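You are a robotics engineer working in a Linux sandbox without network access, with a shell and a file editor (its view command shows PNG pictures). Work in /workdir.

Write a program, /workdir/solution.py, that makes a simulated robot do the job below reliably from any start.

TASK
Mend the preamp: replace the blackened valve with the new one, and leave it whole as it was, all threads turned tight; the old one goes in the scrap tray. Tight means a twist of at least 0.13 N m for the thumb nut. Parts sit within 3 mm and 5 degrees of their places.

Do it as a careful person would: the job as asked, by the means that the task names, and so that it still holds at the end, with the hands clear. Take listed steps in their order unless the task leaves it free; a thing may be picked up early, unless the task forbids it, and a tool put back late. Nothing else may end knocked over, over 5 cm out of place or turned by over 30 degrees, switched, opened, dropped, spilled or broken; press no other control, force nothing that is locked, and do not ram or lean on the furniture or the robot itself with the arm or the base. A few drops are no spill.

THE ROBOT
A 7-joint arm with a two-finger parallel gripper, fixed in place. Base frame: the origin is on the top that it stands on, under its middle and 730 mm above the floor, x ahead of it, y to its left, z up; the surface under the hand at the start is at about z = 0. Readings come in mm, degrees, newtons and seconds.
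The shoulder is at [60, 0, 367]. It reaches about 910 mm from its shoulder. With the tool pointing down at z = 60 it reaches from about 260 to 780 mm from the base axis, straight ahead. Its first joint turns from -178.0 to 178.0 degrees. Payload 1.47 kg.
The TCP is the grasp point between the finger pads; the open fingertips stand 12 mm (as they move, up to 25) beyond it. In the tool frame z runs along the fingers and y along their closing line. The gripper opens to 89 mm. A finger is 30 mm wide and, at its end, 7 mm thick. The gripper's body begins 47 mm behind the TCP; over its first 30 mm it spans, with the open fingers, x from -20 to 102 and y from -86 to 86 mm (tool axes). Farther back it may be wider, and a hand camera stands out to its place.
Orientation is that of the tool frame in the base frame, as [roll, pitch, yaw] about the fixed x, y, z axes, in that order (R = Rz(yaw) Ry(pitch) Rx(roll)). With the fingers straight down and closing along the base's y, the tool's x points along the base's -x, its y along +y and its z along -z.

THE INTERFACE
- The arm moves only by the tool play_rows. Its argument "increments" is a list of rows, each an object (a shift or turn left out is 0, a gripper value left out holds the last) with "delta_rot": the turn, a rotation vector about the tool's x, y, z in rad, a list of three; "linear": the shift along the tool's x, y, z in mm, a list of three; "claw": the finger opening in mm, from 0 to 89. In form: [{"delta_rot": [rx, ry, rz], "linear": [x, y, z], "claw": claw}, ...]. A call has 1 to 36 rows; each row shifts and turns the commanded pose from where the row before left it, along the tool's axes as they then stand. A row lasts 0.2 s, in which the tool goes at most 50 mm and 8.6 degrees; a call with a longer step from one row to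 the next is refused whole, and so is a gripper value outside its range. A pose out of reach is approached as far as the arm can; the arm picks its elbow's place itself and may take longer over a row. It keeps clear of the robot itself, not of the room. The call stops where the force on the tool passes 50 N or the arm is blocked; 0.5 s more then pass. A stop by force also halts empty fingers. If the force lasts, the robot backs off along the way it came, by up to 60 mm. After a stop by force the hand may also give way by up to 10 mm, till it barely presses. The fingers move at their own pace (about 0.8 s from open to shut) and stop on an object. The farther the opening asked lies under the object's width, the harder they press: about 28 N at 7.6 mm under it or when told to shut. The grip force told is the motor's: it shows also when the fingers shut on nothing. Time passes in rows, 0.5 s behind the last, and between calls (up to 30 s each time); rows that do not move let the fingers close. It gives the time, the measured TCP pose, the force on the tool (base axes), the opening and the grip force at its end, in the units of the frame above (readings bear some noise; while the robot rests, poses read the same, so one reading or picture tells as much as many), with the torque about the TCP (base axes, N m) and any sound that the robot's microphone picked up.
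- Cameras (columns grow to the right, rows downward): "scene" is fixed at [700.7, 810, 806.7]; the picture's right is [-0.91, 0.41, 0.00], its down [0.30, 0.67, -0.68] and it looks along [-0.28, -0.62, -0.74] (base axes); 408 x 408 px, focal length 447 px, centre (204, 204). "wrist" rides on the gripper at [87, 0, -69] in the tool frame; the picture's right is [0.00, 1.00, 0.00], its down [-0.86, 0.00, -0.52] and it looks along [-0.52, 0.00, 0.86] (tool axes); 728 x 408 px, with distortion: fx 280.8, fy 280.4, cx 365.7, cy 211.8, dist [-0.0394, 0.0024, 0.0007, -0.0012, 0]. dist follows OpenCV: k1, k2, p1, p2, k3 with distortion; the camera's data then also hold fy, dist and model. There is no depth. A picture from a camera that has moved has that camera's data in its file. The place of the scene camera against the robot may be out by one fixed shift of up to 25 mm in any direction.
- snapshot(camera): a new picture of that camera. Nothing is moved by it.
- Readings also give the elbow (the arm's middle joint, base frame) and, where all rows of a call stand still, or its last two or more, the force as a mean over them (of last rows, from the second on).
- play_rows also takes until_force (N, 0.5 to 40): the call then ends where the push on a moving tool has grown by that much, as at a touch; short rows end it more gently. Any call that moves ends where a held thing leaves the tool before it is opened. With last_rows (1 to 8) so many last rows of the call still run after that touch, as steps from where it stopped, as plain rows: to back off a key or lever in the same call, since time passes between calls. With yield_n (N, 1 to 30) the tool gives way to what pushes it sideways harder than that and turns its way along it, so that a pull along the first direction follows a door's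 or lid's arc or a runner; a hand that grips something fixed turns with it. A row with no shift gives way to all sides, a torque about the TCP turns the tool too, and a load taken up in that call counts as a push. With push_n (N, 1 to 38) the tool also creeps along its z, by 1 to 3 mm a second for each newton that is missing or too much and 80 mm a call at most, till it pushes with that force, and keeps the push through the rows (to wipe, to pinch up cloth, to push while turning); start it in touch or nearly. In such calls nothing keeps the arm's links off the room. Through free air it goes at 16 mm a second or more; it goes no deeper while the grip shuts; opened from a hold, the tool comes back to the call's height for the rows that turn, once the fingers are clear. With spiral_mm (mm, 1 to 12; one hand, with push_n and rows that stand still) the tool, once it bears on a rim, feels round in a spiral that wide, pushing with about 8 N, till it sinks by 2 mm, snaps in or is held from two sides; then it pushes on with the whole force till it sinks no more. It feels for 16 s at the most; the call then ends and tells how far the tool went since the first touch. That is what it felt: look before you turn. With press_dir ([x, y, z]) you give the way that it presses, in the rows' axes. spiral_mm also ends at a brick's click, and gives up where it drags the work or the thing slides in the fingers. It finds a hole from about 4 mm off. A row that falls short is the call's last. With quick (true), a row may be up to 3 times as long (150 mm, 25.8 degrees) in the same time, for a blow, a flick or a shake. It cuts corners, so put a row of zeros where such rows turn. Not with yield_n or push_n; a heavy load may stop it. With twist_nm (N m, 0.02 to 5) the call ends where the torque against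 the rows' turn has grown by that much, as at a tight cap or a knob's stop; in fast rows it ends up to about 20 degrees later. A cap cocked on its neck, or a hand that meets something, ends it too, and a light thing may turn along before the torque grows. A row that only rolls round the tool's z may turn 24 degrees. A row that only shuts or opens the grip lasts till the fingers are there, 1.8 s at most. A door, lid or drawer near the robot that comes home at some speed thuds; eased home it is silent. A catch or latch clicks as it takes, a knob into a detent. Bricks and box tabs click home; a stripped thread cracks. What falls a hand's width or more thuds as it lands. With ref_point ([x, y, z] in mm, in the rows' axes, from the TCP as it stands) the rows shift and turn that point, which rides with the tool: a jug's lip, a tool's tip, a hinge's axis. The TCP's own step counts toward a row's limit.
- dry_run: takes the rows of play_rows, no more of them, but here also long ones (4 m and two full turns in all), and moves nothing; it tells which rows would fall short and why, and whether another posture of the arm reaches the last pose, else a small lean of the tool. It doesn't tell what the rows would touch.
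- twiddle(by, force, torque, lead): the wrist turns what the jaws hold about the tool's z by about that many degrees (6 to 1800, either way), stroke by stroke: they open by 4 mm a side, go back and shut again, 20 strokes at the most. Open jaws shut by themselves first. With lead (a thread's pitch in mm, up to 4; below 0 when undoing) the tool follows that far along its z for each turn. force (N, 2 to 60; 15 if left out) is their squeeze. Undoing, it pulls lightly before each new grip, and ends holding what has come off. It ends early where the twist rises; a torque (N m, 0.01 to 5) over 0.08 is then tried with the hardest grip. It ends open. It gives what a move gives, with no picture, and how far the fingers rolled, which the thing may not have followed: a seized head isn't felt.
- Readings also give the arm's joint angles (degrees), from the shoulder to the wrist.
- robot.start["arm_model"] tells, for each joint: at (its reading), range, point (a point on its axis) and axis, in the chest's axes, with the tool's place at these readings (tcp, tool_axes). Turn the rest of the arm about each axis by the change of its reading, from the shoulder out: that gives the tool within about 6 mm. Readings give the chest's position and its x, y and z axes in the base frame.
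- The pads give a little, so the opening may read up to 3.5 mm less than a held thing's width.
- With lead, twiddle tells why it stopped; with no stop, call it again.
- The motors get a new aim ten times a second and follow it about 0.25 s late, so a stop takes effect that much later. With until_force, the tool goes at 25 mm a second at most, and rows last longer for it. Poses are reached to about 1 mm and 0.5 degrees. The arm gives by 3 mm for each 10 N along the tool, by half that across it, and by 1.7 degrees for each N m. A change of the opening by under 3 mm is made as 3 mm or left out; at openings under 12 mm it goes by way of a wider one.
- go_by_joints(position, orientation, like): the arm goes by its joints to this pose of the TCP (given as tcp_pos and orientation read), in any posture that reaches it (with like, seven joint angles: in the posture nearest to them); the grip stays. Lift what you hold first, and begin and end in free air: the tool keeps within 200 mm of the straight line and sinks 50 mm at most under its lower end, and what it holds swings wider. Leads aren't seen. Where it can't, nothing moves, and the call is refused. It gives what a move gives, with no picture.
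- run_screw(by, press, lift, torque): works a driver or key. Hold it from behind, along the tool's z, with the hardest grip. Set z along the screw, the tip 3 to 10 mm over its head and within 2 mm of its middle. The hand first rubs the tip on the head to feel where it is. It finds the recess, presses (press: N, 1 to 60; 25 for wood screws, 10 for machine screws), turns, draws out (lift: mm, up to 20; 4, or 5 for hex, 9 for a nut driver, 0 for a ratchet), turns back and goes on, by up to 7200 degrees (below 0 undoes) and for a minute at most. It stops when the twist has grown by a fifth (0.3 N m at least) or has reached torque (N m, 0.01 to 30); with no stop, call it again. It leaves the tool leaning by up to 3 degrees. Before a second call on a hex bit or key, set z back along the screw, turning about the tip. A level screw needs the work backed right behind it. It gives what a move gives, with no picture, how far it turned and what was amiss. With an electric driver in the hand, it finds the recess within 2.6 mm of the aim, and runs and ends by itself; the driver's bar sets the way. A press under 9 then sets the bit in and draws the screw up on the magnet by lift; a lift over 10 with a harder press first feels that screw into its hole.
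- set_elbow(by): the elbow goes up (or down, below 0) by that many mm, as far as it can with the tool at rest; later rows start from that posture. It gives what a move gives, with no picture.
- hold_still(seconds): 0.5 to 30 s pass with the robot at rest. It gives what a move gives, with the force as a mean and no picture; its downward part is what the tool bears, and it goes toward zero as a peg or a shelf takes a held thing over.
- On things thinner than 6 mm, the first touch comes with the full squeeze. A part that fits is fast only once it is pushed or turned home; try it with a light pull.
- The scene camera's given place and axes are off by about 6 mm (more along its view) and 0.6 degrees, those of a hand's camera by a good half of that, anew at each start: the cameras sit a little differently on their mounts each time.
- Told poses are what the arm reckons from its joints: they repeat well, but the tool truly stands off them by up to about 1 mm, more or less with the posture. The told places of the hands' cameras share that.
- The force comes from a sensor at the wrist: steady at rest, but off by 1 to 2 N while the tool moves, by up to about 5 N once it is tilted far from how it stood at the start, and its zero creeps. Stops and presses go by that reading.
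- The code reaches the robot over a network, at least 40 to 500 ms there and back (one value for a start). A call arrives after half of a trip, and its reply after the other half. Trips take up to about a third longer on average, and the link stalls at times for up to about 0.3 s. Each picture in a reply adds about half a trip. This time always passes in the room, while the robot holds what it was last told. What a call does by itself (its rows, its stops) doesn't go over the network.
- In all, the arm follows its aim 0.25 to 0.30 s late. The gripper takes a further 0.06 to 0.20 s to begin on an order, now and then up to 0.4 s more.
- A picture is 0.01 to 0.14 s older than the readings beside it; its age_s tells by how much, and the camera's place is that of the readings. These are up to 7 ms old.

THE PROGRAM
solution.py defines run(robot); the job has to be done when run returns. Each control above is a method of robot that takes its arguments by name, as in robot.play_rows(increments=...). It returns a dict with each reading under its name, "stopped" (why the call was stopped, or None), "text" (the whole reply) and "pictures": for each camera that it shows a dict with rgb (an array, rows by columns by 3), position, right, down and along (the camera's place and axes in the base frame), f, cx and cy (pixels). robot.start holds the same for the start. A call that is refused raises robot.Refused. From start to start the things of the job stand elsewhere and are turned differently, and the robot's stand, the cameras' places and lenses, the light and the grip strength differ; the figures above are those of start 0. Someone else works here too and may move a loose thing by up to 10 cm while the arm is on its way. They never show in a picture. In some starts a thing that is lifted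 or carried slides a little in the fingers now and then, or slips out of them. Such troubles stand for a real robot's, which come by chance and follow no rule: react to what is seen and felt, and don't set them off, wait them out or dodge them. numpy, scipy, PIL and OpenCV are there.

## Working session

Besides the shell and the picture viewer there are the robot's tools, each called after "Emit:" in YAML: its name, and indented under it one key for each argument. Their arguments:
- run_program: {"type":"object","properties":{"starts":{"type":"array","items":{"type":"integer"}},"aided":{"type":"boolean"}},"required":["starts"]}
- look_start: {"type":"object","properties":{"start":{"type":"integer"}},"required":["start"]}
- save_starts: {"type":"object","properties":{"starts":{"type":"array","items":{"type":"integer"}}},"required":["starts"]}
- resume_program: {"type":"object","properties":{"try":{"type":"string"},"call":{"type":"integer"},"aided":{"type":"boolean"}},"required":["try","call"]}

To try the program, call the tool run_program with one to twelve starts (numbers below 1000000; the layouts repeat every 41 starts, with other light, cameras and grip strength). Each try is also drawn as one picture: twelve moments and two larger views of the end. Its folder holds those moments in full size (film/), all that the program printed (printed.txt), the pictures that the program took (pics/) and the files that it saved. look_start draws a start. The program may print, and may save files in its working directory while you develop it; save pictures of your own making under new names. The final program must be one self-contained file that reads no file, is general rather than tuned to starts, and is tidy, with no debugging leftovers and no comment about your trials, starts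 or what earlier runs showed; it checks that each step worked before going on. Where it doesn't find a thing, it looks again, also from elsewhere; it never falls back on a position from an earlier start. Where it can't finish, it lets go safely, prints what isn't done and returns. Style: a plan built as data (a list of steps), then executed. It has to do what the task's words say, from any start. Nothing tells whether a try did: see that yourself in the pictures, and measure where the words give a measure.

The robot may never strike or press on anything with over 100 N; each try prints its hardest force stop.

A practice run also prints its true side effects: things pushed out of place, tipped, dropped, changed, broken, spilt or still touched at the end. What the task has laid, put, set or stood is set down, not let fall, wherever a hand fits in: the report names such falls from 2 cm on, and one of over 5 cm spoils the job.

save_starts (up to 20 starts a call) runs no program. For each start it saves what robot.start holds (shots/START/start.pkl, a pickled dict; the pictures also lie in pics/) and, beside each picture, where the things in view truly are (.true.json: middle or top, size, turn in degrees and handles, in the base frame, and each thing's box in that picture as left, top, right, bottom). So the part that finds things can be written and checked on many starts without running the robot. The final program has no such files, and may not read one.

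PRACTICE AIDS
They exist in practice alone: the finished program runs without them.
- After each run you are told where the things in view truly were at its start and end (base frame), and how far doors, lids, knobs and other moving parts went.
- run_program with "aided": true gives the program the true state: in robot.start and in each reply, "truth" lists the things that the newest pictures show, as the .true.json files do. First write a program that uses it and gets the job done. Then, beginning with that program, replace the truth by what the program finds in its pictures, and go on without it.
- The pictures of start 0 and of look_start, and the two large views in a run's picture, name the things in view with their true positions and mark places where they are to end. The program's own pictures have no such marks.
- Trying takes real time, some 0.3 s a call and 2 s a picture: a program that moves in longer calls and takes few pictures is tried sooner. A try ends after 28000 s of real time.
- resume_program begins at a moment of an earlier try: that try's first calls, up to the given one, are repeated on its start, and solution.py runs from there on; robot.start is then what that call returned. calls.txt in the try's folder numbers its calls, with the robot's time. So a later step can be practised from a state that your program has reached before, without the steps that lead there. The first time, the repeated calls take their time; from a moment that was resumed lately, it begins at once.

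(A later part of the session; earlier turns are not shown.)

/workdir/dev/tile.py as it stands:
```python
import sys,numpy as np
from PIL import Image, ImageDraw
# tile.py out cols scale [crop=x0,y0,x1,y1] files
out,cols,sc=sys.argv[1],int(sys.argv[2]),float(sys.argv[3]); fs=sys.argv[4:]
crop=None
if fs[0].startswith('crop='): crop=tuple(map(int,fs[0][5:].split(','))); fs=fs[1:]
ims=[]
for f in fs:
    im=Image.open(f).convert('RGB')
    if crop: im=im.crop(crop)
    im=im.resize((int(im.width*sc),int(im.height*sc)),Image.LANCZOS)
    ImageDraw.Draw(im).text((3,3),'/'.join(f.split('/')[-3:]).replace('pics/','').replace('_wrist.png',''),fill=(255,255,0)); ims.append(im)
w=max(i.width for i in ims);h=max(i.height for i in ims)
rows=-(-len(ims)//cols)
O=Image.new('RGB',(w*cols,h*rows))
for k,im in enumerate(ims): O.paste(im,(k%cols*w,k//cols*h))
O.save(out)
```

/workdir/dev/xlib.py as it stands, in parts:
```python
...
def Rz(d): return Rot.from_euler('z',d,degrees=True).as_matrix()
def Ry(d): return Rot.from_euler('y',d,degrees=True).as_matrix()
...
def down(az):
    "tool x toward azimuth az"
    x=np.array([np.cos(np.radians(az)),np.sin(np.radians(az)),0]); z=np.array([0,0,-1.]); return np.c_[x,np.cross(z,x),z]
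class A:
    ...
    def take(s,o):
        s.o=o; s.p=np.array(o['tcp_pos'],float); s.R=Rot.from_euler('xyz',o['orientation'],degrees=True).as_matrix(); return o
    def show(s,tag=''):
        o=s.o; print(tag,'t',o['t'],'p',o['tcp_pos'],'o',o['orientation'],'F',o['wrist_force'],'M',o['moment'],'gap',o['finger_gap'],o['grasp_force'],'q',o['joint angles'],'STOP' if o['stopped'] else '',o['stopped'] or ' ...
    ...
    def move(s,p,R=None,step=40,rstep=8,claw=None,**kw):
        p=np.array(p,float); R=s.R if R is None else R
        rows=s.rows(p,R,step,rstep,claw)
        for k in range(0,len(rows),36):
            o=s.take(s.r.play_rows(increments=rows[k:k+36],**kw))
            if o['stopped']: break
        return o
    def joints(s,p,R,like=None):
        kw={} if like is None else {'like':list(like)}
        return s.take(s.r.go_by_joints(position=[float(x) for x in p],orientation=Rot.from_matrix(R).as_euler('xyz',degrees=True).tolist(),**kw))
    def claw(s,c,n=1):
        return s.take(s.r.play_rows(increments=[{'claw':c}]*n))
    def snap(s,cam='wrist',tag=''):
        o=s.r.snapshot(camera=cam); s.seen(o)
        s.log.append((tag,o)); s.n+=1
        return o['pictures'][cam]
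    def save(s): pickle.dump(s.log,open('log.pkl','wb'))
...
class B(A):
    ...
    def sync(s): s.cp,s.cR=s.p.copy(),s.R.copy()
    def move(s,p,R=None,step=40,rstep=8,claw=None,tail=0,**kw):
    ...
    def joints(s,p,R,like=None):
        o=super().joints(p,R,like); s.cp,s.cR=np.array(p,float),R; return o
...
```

Emit:
run_program:
  starts: [0]

```text
start 0: the program ran to its end; ended at 90 s after 85 calls; force stops 0; side effects: none; picture: runs/007_start0/film.png
truly, at the start (base frame, mm): valve preamp middle [554.0, 371.0, 58.0], turned -114.0 degrees; valve guard middle [538.0, 379.0, 100.0], turned -114.0 degrees; valve middle [550.0, 406.0, 61.0], turned -114.0 degrees; valve middle [405.0, 238.0, 15.0], turned 122.0 degrees; thumb nut middle [570.0, 454.0, 112.0], turned -114.0 degrees; thumb nut middle [505.0, 304.0, 112.0], turned -114.0 degrees; blackened valve middle [526.0, 351.0, 61.0], turned -114.0 degrees; scrap tray top [498.0, 67.0, 4.0], turned 67.0 degrees
truly, at the end (base frame, mm): valve preamp middle [554.0, 371.0, 58.0], turned -114.0 degrees; valve guard middle [538.0, 379.0, 100.0], turned -114.0 degrees; valve middle [550.0, 406.0, 61.0], turned -114.0 degrees; valve middle [405.0, 238.0, 15.0], turned 122.0 degrees; thumb nut middle [570.0, 454.0, 112.0], turned -114.0 degrees; thumb nut middle [505.0, 304.0, 112.0], turned -114.0 degrees; blackened valve middle [526.0, 351.0, 61.0], turned -114.0 degrees; scrap tray top [498.0, 67.0, 4.0], turned 67.0 degrees; valve block middle [716.0, 225.0, 10.0], turned -135.0 degrees; scrap tray middle [498.0, 67.0, 13.0], turned 67.0 degrees; preamp leaflet middle [726.0, -43.0, 133.0], turned -129.0 degrees
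 [-0.22 -0.01 -0.  ] [33.5, 21.9, 0.9, 110.3, -0.7, 47.9, -121.1] 39.8
slow[0, 10, 0] e [0.1 0.7 0. ] [-0.22 -0.01 -0.  ] [33.4, 21.9, 1.1, 110.3, -0.8, 47.9, -121.0] 42.4
slow[0, -10, 0] e [-0.1  0.4 -0.9] [-0.22 -0.01 -0.  ] [33.2, 21.9, 1.3, 110.4, -0.9, 47.8, -120.9] 45.8
slow[10, 0, 0] e [ 0.2  0.5 -0.8] [-0.22 -0.01 -0.  ] [33.0, 22.0, 1.5, 110.3, -1.0, 47.8, -120.9] 48.3
slow[-10, 0, 0] e [ 0.2 -0.5 -0.7] [-0.22 -0.01 -0.  ] [35.0, 21.9, -0.7, 110.5, 0.1, 47.8, -121.7] 50.8
shift e [ 0.3 -0.2 -0.6] [-0.22 -0.01 -0.  ] [34.9, 21.9, -0.5, 110.4, 0.0, 47.8, -121.7] 52.7
shift e [ 0.2 -0.5 -0.7] [-0.22 -0.01 -0.  ] [34.7, 21.9, -0.4, 110.4, 0.0, 47.8, -121.6] 54.6
shift e [-0.1 -0.4 -0.7] [-0.22 -0.01 -0.  ] [34.6, 21.9, -0.2, 110.4, -0.1, 47.8, -121.5] 56.5
shift e [ 0.3  0.  -0.6] [-0.22 -0.01 -0.  ] [34.5, 22.0, 0.0, 110.2, -0.2, 47.9, -121.4] 58.4
shift e [ 0.4  0.  -0.3] [-0.22 -0.01 -0.  ] [34.4, 22.0, 0.1, 110.2, -0.3, 47.9, -121.3] 60.3
shift e [ 0.5  0.  -0.3] [-0.22 -0.01 -0.  ] [34.3, 22.1, 0.3, 110.0, -0.4, 48.0, -121.2] 62.2
shift e [ 0.2  0.2 -0.3] [-0.13 -0.05 -0.  ] [34.2, 22.1, 0.5, 110.0, -0.4, 48.0, -121.1] 64.3
shift e [ 0.4  0.7 -0.5] [-0.13 -0.05 -0.  ] [34.1, 22.2, 0.6, 109.8, -0.5, 48.0, -120.9] 66.2
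shiftx e [ 0.5 -0.2 -0.4] [-0.22 -0.01 -0.  ] [33.7, 21.9, 0.7, 110.4, -0.6, 47.8, -121.2] 68.2
shiftx e [-0.2 -0.3 -0.7] [-0.22 -0.01 -0.  ] [33.6, 21.9, 0.8, 110.4, -0.6, 47.8, -121.2] 70.1
shiftx e [-0.1  0.1 -0.5] [-0.13 -0.05 -0.  ] [33.5, 21.9, 1.0, 110.3, -0.7, 47.9, -121.1] 72.0
shiftx e [-0.4  0.5 -0.7] [-0.22 -0.01 -0.  ] [33.3, 22.0, 1.1, 110.2, -0.8, 47.9, -121.1] 73.9
shiftx e [-0.4  0.4  0. ] [-0.13 -0.05 -0.  ] [33.2, 22.0, 1.3, 110.1, -0.9, 47.9, -121.0] 75.8
shiftx e [ 0.4  0.1 -0.4] [-0.22 -0.01 -0.  ] [33.0, 22.2, 1.4, 109.9, -0.9, 48.0, -121.1] 77.7
shiftx e [ 0.5  0.8 -0.4] [-0.13 -0.05 -0.  ] [32.9, 22.3, 1.6, 109.7, -1.0, 48.0, -121.0] 79.7
shiftx e [ 0.2 -0.1 -0.8] [-0.22 -0.01 -0.  ] [35.1, 22.3, -0.9, 109.8, 0.2, 48.0, -121.9] 81.7
joints e [0.3 0.2 0.5] [-0.22 -0.01 -0.  ] [31.3, 21.9, 3.3, 110.2, -1.9, 48.0, -120.3] 83.9
joints e [ 0.   0.3 -0.6] [-0.22 -0.01 -0.  ] [27.9, 22.0, 7.0, 110.3, -3.8, 48.0, -119.0] 86.0
joints e [0.7 0.3 0.7] [-0.22 -0.01 -0.  ] [27.5, 22.0, 7.5, 110.2, -4.0, 48.1, -118.9] 88.0
joints small e [0.2 0.1 0. ] [-0.22 -0.01 -0.  ] [25.2, 22.3, 10.0, 110.1, -5.3, 48.1, -118.0] 89.0
joints small e [ 0.3 -0.5  0. ] [-0.22 -0.01 -0.  ] [25.2, 22.3, 10.0, 110.1, -5.3, 48.1, -118.0] 90.1
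```

```bash
cd /workdir; cat runs/007*/printed.txt
```

```text
joints e [ 0.  -0.7 -0.6] [-0.18  0.08 -0.1 ] [35.4, 21.8, -1.1, 110.4, 0.4, 47.9, -121.8] 1.5
[0, 0, 10] e [-0.2 -0.2 -0.2] [-0.22 -0.01 -0.  ] [35.2, 21.8, -0.9, 110.4, 0.2, 47.9, -121.7] 3.4
[0, 0, 10] e [-0.5  0.3 -0.2] [-0.22 -0.01 -0.  ] [35.1, 21.8, -0.7, 110.4, 0.1, 47.9, -121.6] 5.3
[0, 0, 10] e [ 0.4 -0.2  0.2] [-0.13 -0.05 -0.  ] [34.8, 21.8, -0.5, 110.4, 0.0, 47.9, -121.6] 7.2
[0, 0, 4] e [-0.1  0.2 -0.3] [-0.22 -0.01 -0.  ] [34.8, 21.8, -0.4, 110.4, 0.0, 47.9, -121.6] 9.2
[0, 0, 4] e [-0.5  0.2 -0.4] [-0.22 -0.01 -0.  ] [34.7, 21.8, -0.3, 110.5, -0.1, 47.9, -121.5] 11.1
[0, 0, -10] e [ 0.1 -0.1 -0.6] [-0.22 -0.01 -0.  ] [34.5, 21.9, -0.1, 110.3, -0.2, 47.9, -121.5] 13.1
[0, 0, -10] e [-0.2  0.1  0. ] [-0.13 -0.05 -0.  ] [34.4, 21.8, 0.1, 110.4, -0.3, 47.9, -121.4] 15.0
[10, 0, 0] e [-0.1 -0.2 -0.1] [-0.22 -0.01 -0.  ] [34.2, 21.8, 0.2, 110.5, -0.4, 47.9, -121.4] 17.0
[10, 0, 0] e [ 0.   0.2 -0.1] [-0.22 -0.01 -0.  ] [34.0, 21.8, 0.4, 110.4, -0.5, 47.9, -121.3] 18.8
[-10, 0, 0] e [0.7 0.  0.3] [-0.13 -0.05 -0.  ] [33.7, 21.8, 0.6, 110.3, -0.5, 47.9, -121.3] 20.8
[-10, 0, 0] e [ 0.2 -0.2  0.4] [-0.22 -0.01 -0.  ] [33.6, 21.8, 0.8, 110.3, -0.6, 48.0, -121.2] 22.7
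[0, 10, 0] e [-0.2  0.   0.1] [-0.22 -0.01 -0.  ] [33.4, 21.8, 1.1, 110.4, -0.7, 47.9, -121.1] 24.6
[0, 10, 0] e [ 0.   0.4 -0.2] [-0.13 -0.05 -0.  ] [33.3, 21.8, 1.3, 110.4, -0.8, 47.9, -121.0] 26.5
[0, -10, 0] e [ 0.2  0.3 -0.4] [-0.22 -0.01 -0.  ] [33.1, 21.8, 1.4, 110.4, -1.0, 47.9, -120.9] 28.4
[0, -10, 0] e [-0.1 -0.3 -0.1] [-0.22 -0.01 -0.  ] [32.9, 21.8, 1.6, 110.5, -1.1, 47.9, -120.8] 30.3
[0, 0, 40] e [ 0.5 -0.2  0.2] [-0.13 -0.05 -0.  ] [34.9, 21.8, -0.6, 110.4, 0.1, 47.9, -121.7] 33.1
[0, 0, 40] e [ 0.3 -0.2  0.1] [-0.22 -0.01 -0.  ] [34.2, 21.8, 0.2, 110.3, -0.3, 48.0, -121.4] 35.3
slow[0, 0, 40] e [ 0.3  0.1 -0.4] [-0.22 -0.01 -0.  ] [33.5, 21.9, 0.9, 110.3, -0.7, 47.9, -121.1] 39.8
slow[0, 10, 0] e [0.1 0.7 0. ] [-0.22 -0.01 -0.  ] [33.4, 21.9, 1.1, 110.3, -0.8, 47.9, -121.0] 42.4
slow[0, -10, 0] e [-0.1  0.4 -0.9] [-0.22 -0.01 -0.  ] [33.2, 21.9, 1.3, 110.4, -0.9, 47.8, -120.9] 45.8
slow[10, 0, 0] e [ 0.2  0.5 -0.8] [-0.22 -0.01 -0.  ] [33.0, 22.0, 1.5, 110.3, -1.0, 47.8, -120.9] 48.3
slow[-10, 0, 0] e [ 0.2 -0.5 -0.7] [-0.22 -0.01 -0.  ] [35.0, 21.9, -0.7, 110.5, 0.1, 47.8, -121.7] 50.8
shift e [ 0.3 -0.2 -0.6] [-0.22 -0.01 -0.  ] [34.9, 21.9, -0.5, 110.4, 0.0, 47.8, -121.7] 52.7
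shift e [ 0.2 -0.5 -0.7] [-0.22 -0.01 -0.  ] [34.7, 21.9, -0.4, 110.4, 0.0, 47.8, -121.6] 54.6
shift e [-0.1 -0.4 -0.7] [-0.22 -0.01 -0.  ] [34.6, 21.9, -0.2, 110.4, -0.1, 47.8, -121.5] 56.5
shift e [ 0.3  0.  -0.6] [-0.22 -0.01 -0.  ] [34.5, 22.0, 0.0, 110.2, -0.2, 47.9, -121.4] 58.4
shift e [ 0.4  0.  -0.3] [-0.22 -0.01 -0.  ] [34.4, 22.0, 0.1, 110.2, -0.3, 47.9, -121.3] 60.3
shift e [ 0.5  0.  -0.3] [-0.22 -0.01 -0.  ] [34.3, 22.1, 0.3, 110.0, -0.4, 48.0, -121.2] 62.2
shift e [ 0.2  0.2 -0.3] [-0.13 -0.05 -0.  ] [34.2, 22.1, 0.5, 110.0, -0.4, 48.0, -121.1] 64.3
shift e [ 0.4  0.7 -0.5] [-0.13 -0.05 -0.  ] [34.1, 22.2, 0.6, 109.8, -0.5, 48.0, -120.9] 66.2
shiftx e [ 0.5 -0.2 -0.4] [-0.22 -0.01 -0.  ] [33.7, 21.9, 0.7, 110.4, -0.6, 47.8, -121.2] 68.2
shiftx e [-0.2 -0.3 -0.7] [-0.22 -0.01 -0.  ] [33.6, 21.9, 0.8, 110.4, -0.6, 47.8, -121.2] 70.1
shiftx e [-0.1  0.1 -0.5] [-0.13 -0.05 -0.  ] [33.5, 21.9, 1.0, 110.3, -0.7, 47.9, -121.1] 72.0
shiftx e [-0.4  0.5 -0.7] [-0.22 -0.01 -0.  ] [33.3, 22.0, 1.1, 110.2, -0.8, 47.9, -121.1] 73.9
shiftx e [-0.4  0.4  0. ] [-0.13 -0.05 -0.  ] [33.2, 22.0, 1.3, 110.1, -0.9, 47.9, -121.0] 75.8
shiftx e [ 0.4  0.1 -0.4] [-0.22 -0.01 -0.  ] [33.0, 22.2, 1.4, 109.9, -0.9, 48.0, -121.1] 77.7
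shiftx e [ 0.5  0.8 -0.4] [-0.13 -0.05 -0.  ] [32.9, 22.3, 1.6, 109.7, -1.0, 48.0, -121.0] 79.7
shiftx e [ 0.2 -0.1 -0.8] [-0.22 -0.01 -0.  ] [35.1, 22.3, -0.9, 109.8, 0.2, 48.0, -121.9] 81.7
joints e [0.3 0.2 0.5] [-0.22 -0.01 -0.  ] [31.3, 21.9, 3.3, 110.2, -1.9, 48.0, -120.3] 83.9
joints e [ 0.   0.3 -0.6] [-0.22 -0.01 -0.  ] [27.9, 22.0, 7.0, 110.3, -3.8, 48.0, -119.0] 86.0
joints e [0.7 0.3 0.7] [-0.22 -0.01 -0.  ] [27.5, 22.0, 7.5, 110.2, -4.0, 48.1, -118.9] 88.0
joints small e [0.2 0.1 0. ] [-0.22 -0.01 -0.  ] [25.2, 22.3, 10.0, 110.1, -5.3, 48.1, -118.0] 89.0
joints small e [ 0.3 -0.5  0. ] [-0.22 -0.01 -0.  ] [25.2, 22.3, 10.0, 110.1, -5.3, 48.1, -118.0] 90.1
```

```bash
cd /workdir; tail -4 runs/006_start0/calls.txt; cat dev/xlib.py > solution.py; cat >> solution.py <<'E'
def run(robot):
    a=B(robot)
    for k in range(6):
        o=a.take(robot.twiddle(by=-1800,lead=-0.8)); a.show('tw'); print(o['text'].split('chest axes')[1][50:]); a.snap()
        print([t for t in a.rawtruth if t['name']=='thumb nut'])
        if o['finger_gap']<22: break
    a.sync()
    a.move(a.p+[0,0,30]); a.show(); a.snap()
    a.save()
E
```

```text
40 39.9 s play_rows
41 40.1 s snapshot
42 115.1 s twiddle
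43 115.3 s snapshot
```

Emit:
resume_program:
  try: "runs/006_start0"
  call: 43
  aided: true

```text
start 0: the program ran to its end; ended at 220 s after 6 calls; force stops 0; side effects: preamp nut2 is still touched; picture: runs/008_start0/film.png
truly, at the start (base frame, mm): valve preamp middle [554.0, 371.0, 58.0], turned -114.0 degrees; valve guard middle [538.0, 379.0, 100.0], turned -114.0 degrees; valve middle [550.0, 406.0, 61.0], turned -114.0 degrees; valve middle [405.0, 238.0, 15.0], turned 122.0 degrees; thumb nut middle [570.0, 454.0, 112.0], turned -114.0 degrees; thumb nut middle [505.0, 304.0, 112.0], turned -114.0 degrees; blackened valve middle [526.0, 351.0, 61.0], turned -114.0 degrees; scrap tray top [498.0, 67.0, 4.0], turned 67.0 degrees
truly, at the end (base frame, mm): valve preamp middle [554.0, 371.0, 58.0], turned -114.0 degrees; valve guard middle [537.0, 379.0, 100.0], turned -114.0 degrees; valve middle [550.0, 406.0, 61.0], turned -114.0 degrees; valve middle [405.0, 238.0, 15.0], turned 122.0 degrees; thumb nut middle [570.0, 454.0, 112.0], turned -114.0 degrees; thumb nut middle [504.0, 304.0, 152.0], turned -43.0 degrees; blackened valve middle [525.0, 351.0, 61.0], turned -114.0 degrees; scrap tray top [498.0, 67.0, 4.0], turned 67.0 degrees; valve block middle [716.0, 225.0, 10.0], turned -135.0 degrees; scrap tray middle [498.0, 67.0, 13.0], turned 67.0 degrees; preamp leaflet middle [726.0, -43.0, 133.0], turned -129.0 degrees; noise module middle [424.0, -109.0, 26.0], turned -138.0 degrees
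tw t 187.7 p [505.2, 302.9, 135.2] o [-179.4, 0.3, -133.1] F [0.0, -0.1, 0.1] M [0.01, -0.01, 0.01] gap 30.7 0.2 q [-7.3, 39.0, 45.8, 110.6, -39.1, 46.6, -166.6]  
0]]
fingers rolled: -900.0
strokes: 6
[{'name': 'thumb nut', 'centre': [570.0, 454.0, 112.0], 'size': [20.0, 19.0, 13.0], 'yaw': -114.0, 'tilt': 0, 'foot_top_z': [105.0, 118.0]}, {'name': 'thumb nut', 'centre': [504.0, 304.0, 116.0], 'size': [20.0, 19.0, 13.0], 'yaw': -43.0, 'tilt': 0, 'foot_top_z': [110.0, 123.0]}]
tw t 217.9 p [504.3, 302.0, 140.7] o [-179.7, 0.6, -132.9] F [-0.1, -0.2, -0.1] M [0.03, -0.02, 0.01] gap 20.1 27.8 q [-8.7, 38.6, 47.2, 111.0, -39.0, 47.0, -167.0] STOP it has come off its thread and is still held
0]]
fingers rolled: -360.0
strokes: 3
stopped: it has come off its thread and is still held
[{'name': 'thumb nut', 'centre': [570.0, 454.0, 112.0], 'size': [20.0, 19.0, 13.0], 'yaw': -114.0, 'tilt': 0, 'foot_top_z': [105.0, 118.0]}, {'name': 'thumb nut', 'centre': [504.0, 304.0, 122.0], 'size': [20.0, 19.0, 13.0], 'yaw': -43.0, 'tilt': 1, 'foot_top_z': [115.0, 129.0]}]
 t 219.2 p [504.1, 302.2, 170.7] o [-179.7, 0.6, -132.9] F [-0.1, -0.4, -0.7] M [0.06, -0.03, 0.01] gap 20.1 28.3 q [-10.8, 35.5, 50.2, 110.9, -35.9, 49.9, -168.8]
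```

```bash
cd /workdir; tail -3 runs/008_start0/calls.txt; cat >> dev/xlib.py <<'E'
    def spin(s,deg,dz=0,step=24,**kw):
        n=int(np.ceil(abs(deg)/step))
        o=s.take(s.r.play_rows(increments=[{'delta_rot':[0,0,float(np.radians(deg/n))*0.9999],'linear':[0,0,dz/n]}]*n,**kw))
        if o['stopped']: s.sync()
        else: s.cp=s.cp+s.cR[:,2]*dz; s.cR=s.cR@Rz(deg*0.9999)
        return o
    def tr(s,*names):
        for t in s.rawtruth:
            if t['name'] in names and 'centre' in t: print('   ',t['name'],t['centre'],t['yaw'],t['tilt'])
    def extra(s): 
        x=s.o['text'].split('chest axes')[1].split('\n',1)
        if len(x)>1: print('   >>',x[1].replace('\n',' | '))
E
cat dev/xlib.py > solution.py; cat >> solution.py <<'E'
def run(robot):
    a=B(robot); a.snap()
    R=down(180)
    a.joints([420,390,170],R,like=[45,25,0,105,0,45,-135]); a.show()
    a.move([420,390,40]); a.snap(tag='held')
    a.move([420,390,15],step=2,until_force=3); a.show('touch'); a.extra()
    a.claw(40); a.move(a.cp+[0,0,30]); a.snap(tag='parked'); a.tr('thumb nut')
    a.move([420,390,180])
    N=np.array([570,454.5,131.5])
    a.joints(N+[0,0,40],down(42+180-180+0),like=[42,40,0,80,0,60,0]); a.show()
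    a.spin(140-a.o['joint angles'][6] if 0 else 0.01)
    a.move(N,claw=30); a.show(); a.snap()
    q7=a.o['joint angles'][6]
    a.spin(20); print('dq7',a.o['joint angles'][6]-q7); sg=np.sign(a.o['joint angles'][6]-q7)
    a.spin(150-sg*a.o['joint angles'][6]); a.show()
    for k in range(10):
        a.claw(10); a.show('grip')
        a.spin(-300,-0.8*300/360); a.show('turned')
        a.move(a.cp+[0,0,2]); a.show('pull'); F=a.o['wrist_force'][2]
        if abs(F)<2: break
        a.move(a.cp+[0,0,-2])
        a.claw(30); a.spin(300)
    a.snap(); a.tr('thumb nut','valve preamp')
    a.move(a.cp+[0,0,30]); a.show(); a.snap()
    a.save()
E
```

```text
47 218.2 s snapshot
48 219.2 s play_rows
49 219.4 s snapshot
```

Emit:
resume_program:
  try: "runs/008_start0"
  call: 49
  aided: true

```text
start 0: the program ran to its end; ended at 331 s after 63 calls; force stops 0; side effects: preamp nut1 is still touched; picture: runs/009_start0/film.png
truly, at the start (base frame, mm): valve preamp middle [554.0, 371.0, 58.0], turned -114.0 degrees; valve guard middle [538.0, 379.0, 100.0], turned -114.0 degrees; valve middle [550.0, 406.0, 61.0], turned -114.0 degrees; valve middle [405.0, 238.0, 15.0], turned 122.0 degrees; thumb nut middle [570.0, 454.0, 112.0], turned -114.0 degrees; thumb nut middle [505.0, 304.0, 112.0], turned -114.0 degrees; blackened valve middle [526.0, 351.0, 61.0], turned -114.0 degrees; scrap tray top [498.0, 67.0, 4.0], turned 67.0 degrees
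truly, at the end (base frame, mm): valve preamp middle [554.0, 372.0, 58.0], turned -113.0 degrees; valve guard middle [537.0, 379.0, 100.0], turned -113.0 degrees; valve middle [549.0, 406.0, 61.0], turned -113.0 degrees; valve middle [405.0, 238.0, 15.0], turned 122.0 degrees; thumb nut middle [569.0, 455.0, 150.0], turned 119.0 degrees; thumb nut middle [419.0, 391.0, 7.0], turned -90.0 degrees; blackened valve middle [525.0, 351.0, 61.0], turned -113.0 degrees; valve block middle [716.0, 225.0, 10.0], turned -135.0 degrees; scrap tray middle [498.0, 67.0, 13.0], turned 67.0 degrees
[26.2, 59.4, 27.0, 63.1, -26.2, 63.1, -136.6]  
pull t 280.7 p [571.7, 452.8, 136.0] o [-179.7, 0.1, -170.1] F [3.6, -1.6, -4.5] M [0.01, -0.18, 0.0] gap 19.5 24.7 q [26.3, 59.4, 26.9, 63.0, -26.2, 63.2, -136.6]  
grip t 288.4 p [571.3, 454.2, 136.9] o [180.0, 0.1, -109.9] F [2.4, -0.5, 0.0] M [0.0, -0.06, 0.01] gap 19.2 24.3 q [55.3, 58.5, -23.8, 63.4, 22.9, 62.3, 141.1]  
turned t 291.7 p [572.0, 452.9, 137.2] o [-179.8, 0.4, -169.8] F [3.9, -2.9, -2.1] M [0.0, -0.17, -0.01] gap 19.2 24.2 q [25.5, 59.3, 28.1, 63.6, -27.5, 62.9, -136.2]  
pull t 292.6 p [571.9, 452.8, 137.3] o [-179.9, 0.4, -169.7] F [5.7, 0.2, -5.6] M [0.05, -0.2, 0.0] gap 19.2 24.7 q [25.4, 59.2, 28.2, 63.8, -27.5, 62.8, -136.3]  
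grip t 300.4 p [571.2, 454.4, 137.9] o [-179.8, 0.0, -110.2] F [2.5, -0.2, 0.2] M [0.03, -0.05, -0.01] gap 20.1 24.1 q [54.9, 58.2, -23.0, 63.4, 21.9, 62.2, 141.9]  
turned t 303.8 p [572.0, 453.1, 138.3] o [-179.8, 0.1, -169.9] F [4.1, -2.6, -2.5] M [-0.01, -0.15, 0.0] gap 20.1 24.1 q [25.5, 59.6, 28.5, 62.9, -27.5, 63.6, -136.2]  
pull t 304.8 p [571.4, 453.4, 138.1] o [-179.9, 0.3, -169.6] F [5.5, -0.9, -4.9] M [0.09, -0.12, 0.0] gap 20.1 24.1 q [25.4, 59.3, 28.5, 63.5, -27.7, 63.3, -136.3]  
grip t 312.0 p [570.7, 454.4, 139.5] o [179.9, 0.0, -110.0] F [1.6, -0.5, 0.3] M [0.06, -0.01, 0.0] gap 20.1 24.5 q [54.6, 58.1, -22.6, 63.2, 21.7, 62.6, 141.9]  
turned t 315.4 p [571.3, 453.2, 139.9] o [-179.8, 0.0, -169.7] F [2.5, -2.4, -1.9] M [0.01, -0.1, 0.0] gap 19.5 24.9 q [25.4, 59.6, 28.9, 62.7, -27.8, 64.2, -136.3]  
pull t 316.4 p [571.3, 453.2, 139.9] o [-179.8, 0.0, -169.8] F [5.7, 1.0, -5.9] M [0.03, -0.13, -0.01] gap 19.5 25.3 q [25.3, 59.5, 28.9, 62.9, -27.8, 64.0, -136.2]  
grip t 323.6 p [570.1, 453.7, 140.5] o [-180.0, 0.0, -109.9] F [-0.4, -2.7, 0.1] M [0.01, 0.04, 0.0] gap 19.2 24.1 q [54.5, 57.7, -22.2, 63.7, 21.2, 62.3, 141.9]  
turned t 327.1 p [570.5, 453.8, 142.3] o [-179.9, 0.1, -169.8] F [-0.8, -4.1, 0.6] M [0.0, 0.07, 0.0] gap 19.2 23.7 q [24.2, 59.6, 30.9, 63.2, -29.6, 64.4, -135.3]  
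pull t 328.0 p [570.3, 453.7, 143.4] o [-180.0, 0.1, -170.0] F [1.1, -2.6, -0.9] M [0.03, -0.03, 0.01] gap 19.2 23.8 q [24.2, 59.4, 30.9, 63.4, -29.5, 64.3, -135.1]  
    valve preamp [554.0, 372.0, 58.0] -113.0 0
    thumb nut [569.0, 455.0, 120.0] 119.0 0
    thumb nut [419.0, 391.0, 7.0] -90.0 0
 t 330.3 p [570.1, 454.4, 173.4] o [179.9, 0.1, -170.0] F [-0.1, -0.6, -0.6] M [0.1, -0.01, 0.01] gap 19.2 24.3 q [24.2, 57.3, 31.6, 62.2, -28.5, 67.5, -135.7]
```

```bash
cd /workdir; cut -c1-175 runs/009*/printed.txt | head -24
```

```text
 t 221.8 p [420.3, 390.1, 170.5] o [179.9, -0.1, 179.9] F [-0.2, -0.1, -0.4] M [0.03, -0.04, 0.0] gap 20.1 28.1 q [41.6, 23.6, 6.0, 113.5, -3.4, 43.0, -130.4]  
touch t 226.5 p [419.9, 389.9, 25.6] o [-180.0, -0.1, -179.9] F [-0.1, -0.4, 0.4] M [0.06, 0.0, 0.02] gap 20.1 28.3 q [43.2, 42.6, 3.9, 111.8, -5.9, 25.8, -128.7] STOP stopped
   >> stopped in row 9: the force on the tool changed by as much as was asked; the commanded pose now lies on the row's line, as far along as the tool got
    thumb nut [570.0, 454.0, 112.0] -114.0 0
    thumb nut [419.0, 391.0, 7.0] -90.0 0
 t 234.5 p [570.2, 454.3, 171.7] o [-179.8, 0.0, 42.0] F [-0.3, -0.3, 0.3] M [0.05, -0.05, 0.01] gap 40.0 0.0 q [41.6, 53.1, 0.1, 63.2, 0.1, 63.7, -0.4]  
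 t 237.0 p [569.9, 453.9, 131.1] o [-179.8, 0.0, 42.1] F [0.0, -0.3, 0.2] M [0.04, 0.0, 0.0] gap 30.1 0.1 q [41.5, 56.2, 0.3, 64.5, 0.0, 59.3, -0.5]  
dq7 18.6
 t 240.2 p [569.2, 454.4, 132.0] o [179.8, 0.1, -110.1] F [-0.2, 0.1, 0.2] M [0.0, -0.04, 0.01] gap 30.1 0.0 q [56.2, 59.1, -25.2, 63.8, 24.7, 62.1, 140.6]  
grip t 241.6 p [571.0, 453.3, 131.5] o [-180.0, 0.1, -110.1] F [2.9, -0.1, 0.0] M [0.01, -0.05, -0.01] gap 19.2 23.5 q [56.1, 59.2, -25.2, 63.6, 24.6, 62.0, 140.5]  
turned t 244.9 p [571.2, 452.9, 131.8] o [-179.8, 0.2, -170.1] F [1.6, -2.9, -1.8] M [0.03, -0.04, -0.02] gap 19.2 23.5 q [26.2, 59.6, 26.9, 63.4, -26.4, 62.6, -136.4]  
pull t 245.9 p [571.3, 452.9, 131.8] o [-179.7, 0.1, -170.1] F [2.6, -1.9, -4.3] M [0.0, -0.08, 0.01] gap 19.2 23.9 q [26.2, 59.6, 26.9, 63.3, -26.4, 62.7, -136.4]  
grip t 252.7 p [571.1, 453.8, 132.7] o [-179.7, -0.1, -109.9] F [2.5, -0.3, 0.4] M [-0.02, -0.09, 0.0] gap 19.5 23.6 q [56.4, 59.3, -25.8, 63.3, 24.6, 62.3, 140.5]  
turned t 256.1 p [571.3, 452.9, 132.9] o [-179.8, 0.0, -169.8] F [2.1, -3.4, -1.9] M [-0.01, -0.1, 0.01] gap 19.2 22.5 q [26.5, 59.4, 26.3, 63.3, -25.6, 62.7, -137.1]  
pull t 257.0 p [571.3, 452.8, 132.9] o [-179.9, 0.0, -169.8] F [3.5, -2.2, -4.8] M [0.05, -0.11, 0.0] gap 19.2 22.0 q [26.5, 59.4, 26.4, 63.3, -25.6, 62.6, -137.2]  
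grip t 265.0 p [571.3, 453.8, 134.5] o [-180.0, 0.1, -110.1] F [2.9, -0.7, 0.2] M [0.05, -0.03, 0.0] gap 20.1 24.0 q [55.6, 58.8, -24.4, 63.4, 23.6, 62.2, 141.1]  
turned t 268.4 p [571.8, 452.9, 134.8] o [-179.7, 0.1, -169.8] F [2.9, -2.5, -2.0] M [0.07, -0.04, -0.01] gap 20.1 24.4 q [25.9, 59.7, 27.8, 63.0, -27.1, 63.3, -136.5]  
pull t 269.4 p [571.9, 452.9, 134.8] o [-179.8, 0.1, -169.8] F [3.7, -1.5, -4.5] M [0.07, -0.11, 0.02] gap 20.1 24.0 q [25.8, 59.7, 27.8, 63.0, -27.0, 63.3, -136.6]  
grip t 276.4 p [571.2, 453.8, 135.7] o [-179.7, 0.2, -110.0] F [2.4, -0.2, 0.2] M [0.0, -0.06, -0.01] gap 19.5 25.0 q [56.3, 58.7, -25.2, 63.9, 24.1, 62.0, 140.7]  
turned t 279.8 p [571.7, 452.8, 135.9] o [-179.8, 0.1, -170.1] F [2.2, -2.9, -1.7] M [0.0, -0.15, 0.01] gap 19.5 24.5 q [26.2, 59.4, 27.0, 63.1, -26.2, 63.1, -136.6]  
pull t 280.7 p [571.7, 452.8, 136.0] o [-179.7, 0.1, -170.1] F [3.6, -1.6, -4.5] M [0.01, -0.18, 0.0] gap 19.5 24.7 q [26.3, 59.4, 26.9, 63.0, -26.2, 63.2, -136.6]  
grip t 288.4 p [571.3, 454.2, 136.9] o [180.0, 0.1, -109.9] F [2.4, -0.5, 0.0] M [0.0, -0.06, 0.01] gap 19.2 24.3 q [55.3, 58.5, -23.8, 63.4, 22.9, 62.3, 141.1]  
turned t 291.7 p [572.0, 452.9, 137.2] o [-179.8, 0.4, -169.8] F [3.9, -2.9, -2.1] M [0.0, -0.17, -0.01] gap 19.2 24.2 q [25.5, 59.3, 28.1, 63.6, -27.5, 62.9, -136.2]  
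pull t 292.6 p [571.9, 452.8, 137.3] o [-179.9, 0.4, -169.7] F [5.7, 0.2, -5.6] M [0.05, -0.2, 0.0] gap 19.2 24.7 q [25.4, 59.2, 28.2, 63.8, -27.5, 62.8, -136.3]  
```

```bash
cd /workdir; tail -1 runs/009_start0/calls.txt; cat dev/xlib.py > solution.py; cat >> solution.py <<'E'
def run(robot):
    a=B(robot)
    R=down(180)
    a.joints([400,450,170],R,like=[45,25,0,105,0,45,-135])
    a.move([400,450,40])
    a.move([400,450,15],step=2,until_force=3); a.show('touch')
    a.claw(40); a.move(a.cp+[0,0,30]); a.snap(tag='parked')
    a.move([420,420,200])
    G=np.array([537.2,379.4,0]); R=down(157+90)
    R=down(157-90)
    a.move(G+[0,0,170],down(157)); a.snap(tag='nonuts')
    a.move(G+[0,0,170],R,claw=65); a.snap(tag='nonuts2')
    a.move(G+[0,0,114]); a.snap(tag='pregrip')
    a.claw(30); a.show('grip'); a.snap(tag='grip')
    a.move(G+[0,0,140],step=3); a.show('lift'); a.snap(tag='lift'); a.tr('valve guard','valve preamp')
    a.move(G+[0,0,170]); a.take(robot.hold_still(seconds=1)); a.show('weigh')
    a.move([640,250,170],down(67)); a.snap(tag='carry')
    a.move([640,250,40]); a.snap(tag='carry')
    a.move([640,250,5],step=2,until_force=3); a.show('touch')
    a.claw(65); a.move(a.cp+[0,0,40]); a.snap(tag='gparked'); a.tr('valve guard')
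    a.move([640,250,200]); a.snap(tag='gparked')
    a.claw(89)
    for az in (-20,30,70,115,157,200):
        R=down(az)
        a.joints(G+[0,0,170]+R[:,0]*15,R,like=[36,40,0,80,0,50,36-az]); a.snap(tag=f'az{az}')
    a.joints(G+[0,0,130]+down(157)[:,0]*50,down(157)); a.snap(tag='front')
    a.joints(G+[0,0,230]-down(157)[:,0]*40,down(157)@Ry(25)); a.snap(tag='top')
    V=np.array([525.2,351.5,0]); R=down(157-90)
    a.joints(V+[0,0,160],R,like=[36,40,0,80,0,50,-30]); a.claw(45); a.snap(tag='overvalve')
    a.move(V+[0,0,90]); a.snap(tag='atvalve')
    a.claw(15); a.show('grip'); a.snap(tag='vgrip')
    for k in range(8):
        a.move(a.cp+[0,0,2.5]); a.show('pull'); a.extra()
    a.snap(tag='pulled'); a.tr('valve preamp','blackened valve')
    a.save()
E
```

```text
112 330.5 s snapshot
```

Emit:
resume_program:
  try: "runs/009_start0"
  call: 112
  aided: true

```text
start 0: the program ran to its end; ended at 406 s after 62 calls; force stops 0; side effects: burnt valve is still touched; picture: runs/010_start0/film.png
truly, at the start (base frame, mm): valve preamp middle [554.0, 371.0, 58.0], turned -114.0 degrees; valve guard middle [538.0, 379.0, 100.0], turned -114.0 degrees; valve middle [550.0, 406.0, 61.0], turned -114.0 degrees; valve middle [405.0, 238.0, 15.0], turned 122.0 degrees; thumb nut middle [570.0, 454.0, 112.0], turned -114.0 degrees; thumb nut middle [505.0, 304.0, 112.0], turned -114.0 degrees; blackened valve middle [526.0, 351.0, 61.0], turned -114.0 degrees; scrap tray top [498.0, 67.0, 4.0], turned 67.0 degrees
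truly, at the end (base frame, mm): valve preamp middle [554.0, 372.0, 58.0], turned -113.0 degrees; valve guard middle [638.0, 250.0, 5.0], turned -113.0 degrees; valve middle [549.0, 406.0, 61.0], turned -113.0 degrees; valve middle [405.0, 238.0, 15.0], turned 122.0 degrees; thumb nut middle [399.0, 451.0, 7.0], turned 109.0 degrees; thumb nut middle [419.0, 391.0, 7.0], turned -90.0 degrees; blackened valve middle [525.0, 352.0, 81.0], turned -113.0 degrees; scrap tray top [498.0, 67.0, 4.0], turned 67.0 degrees; valve block middle [720.0, 223.0, 10.0], turned -133.0 degrees; scrap tray middle [498.0, 67.0, 13.0], turned 67.0 degrees; preamp leaflet middle [726.0, -43.0, 133.0], turned -129.0 degrees
] o [-180.0, 0.0, 67.1] F [0.1, -0.4, -0.1] M [0.12, 0.0, 0.01] gap 44.0 27.9 q [55.1, 44.5, -20.4, 92.2, 19.7, 46.8, -40.6]  
lift t 352.9 p [536.8, 377.9, 140.2] o [-180.0, 0.0, 67.0] F [0.1, -0.3, -0.9] M [0.05, 0.01, 0.0] gap 44.0 28.4 q [56.9, 42.0, -22.8, 92.2, 19.9, 49.8, -40.7]  
    valve preamp [554.0, 372.0, 58.0] -113.0 0
    valve guard [536.0, 379.0, 127.0] -113.0 0
weigh t 356.0 p [536.5, 378.3, 169.9] o [-179.9, 0.0, 67.1] F [0.0, -0.6, -0.9] M [0.1, -0.01, 0.0] gap 44.0 28.1 q [57.2, 39.1, -23.4, 91.7, 18.4, 53.0, -39.8]  
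touch t 363.1 p [638.5, 248.8, 24.1] o [-180.0, 0.0, 67.1] F [0.2, -0.3, 0.3] M [0.04, 0.0, 0.0] gap 44.0 27.7 q [37.5, 59.0, -18.3, 82.2, 23.5, 42.5, -57.0] STOP stopped in row 10: the force on the tool changed by as much as was asked; the commanded pose now lies on the row's line, as far along as the tool got
    valve guard [638.0, 250.0, 5.0] -113.0 0
grip t 396.5 p [525.5, 351.5, 90.3] o [-180.0, -0.2, 66.9] F [1.8, -1.1, 0.9] M [0.03, -0.05, -0.01] gap 27.6 28.6 q [25.7, 41.7, 12.7, 100.0, -13.1, 39.6, -21.5]  
pull t 397.8 p [525.5, 351.5, 90.3] o [-180.0, -0.2, 67.0] F [3.1, 0.3, -3.1] M [0.09, -0.16, -0.03] gap 27.6 28.0 q [25.7, 41.6, 12.7, 100.1, -13.1, 39.5, -21.5]  
pull t 398.8 p [525.3, 351.4, 90.3] o [179.9, -0.4, 67.0] F [4.5, 1.3, -6.8] M [0.18, -0.27, -0.02] gap 27.6 28.1 q [25.7, 41.5, 12.7, 100.4, -13.1, 39.2, -21.5]  
pull t 399.7 p [525.1, 350.8, 91.4] o [179.9, -0.4, 67.0] F [5.6, 1.8, -10.0] M [0.23, -0.31, -0.01] gap 27.6 27.6 q [25.6, 41.3, 12.7, 100.6, -13.1, 39.2, -21.5]  
pull t 400.6 p [524.9, 350.8, 93.4] o [179.9, -0.3, 67.0] F [5.3, 1.0, -10.0] M [0.23, -0.29, 0.0] gap 27.6 28.3 q [25.7, 41.1, 12.7, 100.5, -13.1, 39.5, -21.5]  
pull t 402.4 p [526.1, 351.4, 102.2] o [-179.9, -0.2, 67.0] F [0.0, -0.6, -0.5] M [0.1, -0.01, -0.01] gap 27.6 28.2 q [25.4, 40.3, 13.1, 100.0, -12.6, 41.0, -21.9]  
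   >> heard: pop
pull t 403.3 p [526.0, 351.3, 105.2] o [-179.9, -0.2, 67.0] F [0.0, -0.5, -0.4] M [0.09, 0.0, 0.0] gap 27.6 27.6 q [25.3, 40.0, 13.2, 100.1, -12.6, 41.3, -22.0]  
pull t 404.5 p [525.8, 351.1, 107.5] o [-179.9, -0.1, 67.0] F [0.0, -0.7, -0.6] M [0.12, 0.0, -0.01] gap 27.6 27.7 q [25.3, 39.7, 13.3, 100.1, -12.5, 41.6, -22.0]  
pull t 405.4 p [525.6, 351.3, 109.8] o [-179.9, -0.2, 67.0] F [0.1, -0.7, -0.4] M [0.12, 0.01, -0.01] gap 27.6 28.1 q [25.2, 39.4, 13.3, 100.2, -12.4, 41.8, -22.1]  
    valve preamp [554.0, 372.0, 58.0] -113.0 0
    blackened valve [525.0, 352.0, 81.0] -113.0 1
```

```bash
cd /workdir; cut -c1-130 runs/010*/printed.txt | head -12; ls runs/010*/pics | grep png | tr '\n' ' '
```

```text
touch t 337.0 p [401.0, 451.0, 30.4] o [-180.0, 0.1, -179.9] F [-0.2, -0.3, 0.3] M [0.06, -0.03, 0.01] gap 19.2 24.3 q [53.3, 46.2
grip t 350.0 p [536.8, 378.2, 113.8] o [-180.0, 0.0, 67.1] F [0.1, -0.4, -0.1] M [0.12, 0.0, 0.01] gap 44.0 27.9 q [55.1, 44.5, -2
lift t 352.9 p [536.8, 377.9, 140.2] o [-180.0, 0.0, 67.0] F [0.1, -0.3, -0.9] M [0.05, 0.01, 0.0] gap 44.0 28.4 q [56.9, 42.0, -2
    valve preamp [554.0, 372.0, 58.0] -113.0 0
    valve guard [536.0, 379.0, 127.0] -113.0 0
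weigh t 356.0 p [536.5, 378.3, 169.9] o [-179.9, 0.0, 67.1] F [0.0, -0.6, -0.9] M [0.1, -0.01, 0.0] gap 44.0 28.1 q [57.2, 39.1, -
touch t 363.1 p [638.5, 248.8, 24.1] o [-180.0, 0.0, 67.1] F [0.2, -0.3, 0.3] M [0.04, 0.0, 0.0] gap 44.0 27.7 q [37.5, 59.0, -18.
    valve guard [638.0, 250.0, 5.0] -113.0 0
grip t 396.5 p [525.5, 351.5, 90.3] o [-180.0, -0.2, 66.9] F [1.8, -1.1, 0.9] M [0.03, -0.05, -0.01] gap 27.6 28.6 q [25.7, 41.7, 
pull t 397.8 p [525.5, 351.5, 90.3] o [-180.0, -0.2, 67.0] F [3.1, 0.3, -3.1] M [0.09, -0.16, -0.03] gap 27.6 28.0 q [25.7, 41.6, 
pull t 398.8 p [525.3, 351.4, 90.3] o [179.9, -0.4, 67.0] F [4.5, 1.3, -6.8] M [0.18, -0.27, -0.02] gap 27.6 28.1 q [25.7, 41.5, 1
pull t 399.7 p [525.1, 350.8, 91.4] o [179.9, -0.4, 67.0] F [5.6, 1.8, -10.0] M [0.23, -0.31, -0.01] gap 27.6 27.6 q [25.6, 41.3, 
134_wrist.png 140_wrist.png 144_wrist.png 146_wrist.png 148_wrist.png 150_wrist.png 152_wrist.png 156_wrist.png 159_wrist.png 163_wrist.png 165_wrist.png 168_wrist.png 170_wrist.png 172_wrist.png 175_wrist.png 177_wrist.png 179_wrist.png 181_wrist.png 183_wrist.png 186_wrist.png 188_wrist.png 190_wrist.png 200_wrist.png 
```

```bash
cd /workdir; P=runs/010_start0/pics;  python3 dev/tile.py dev/t.png 3 1.5 crop=165,60,565,360 $P/{134,140,144,150,152,163,177,181,188,190,200,183}_wrist.png
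```

```text
(no output)
```

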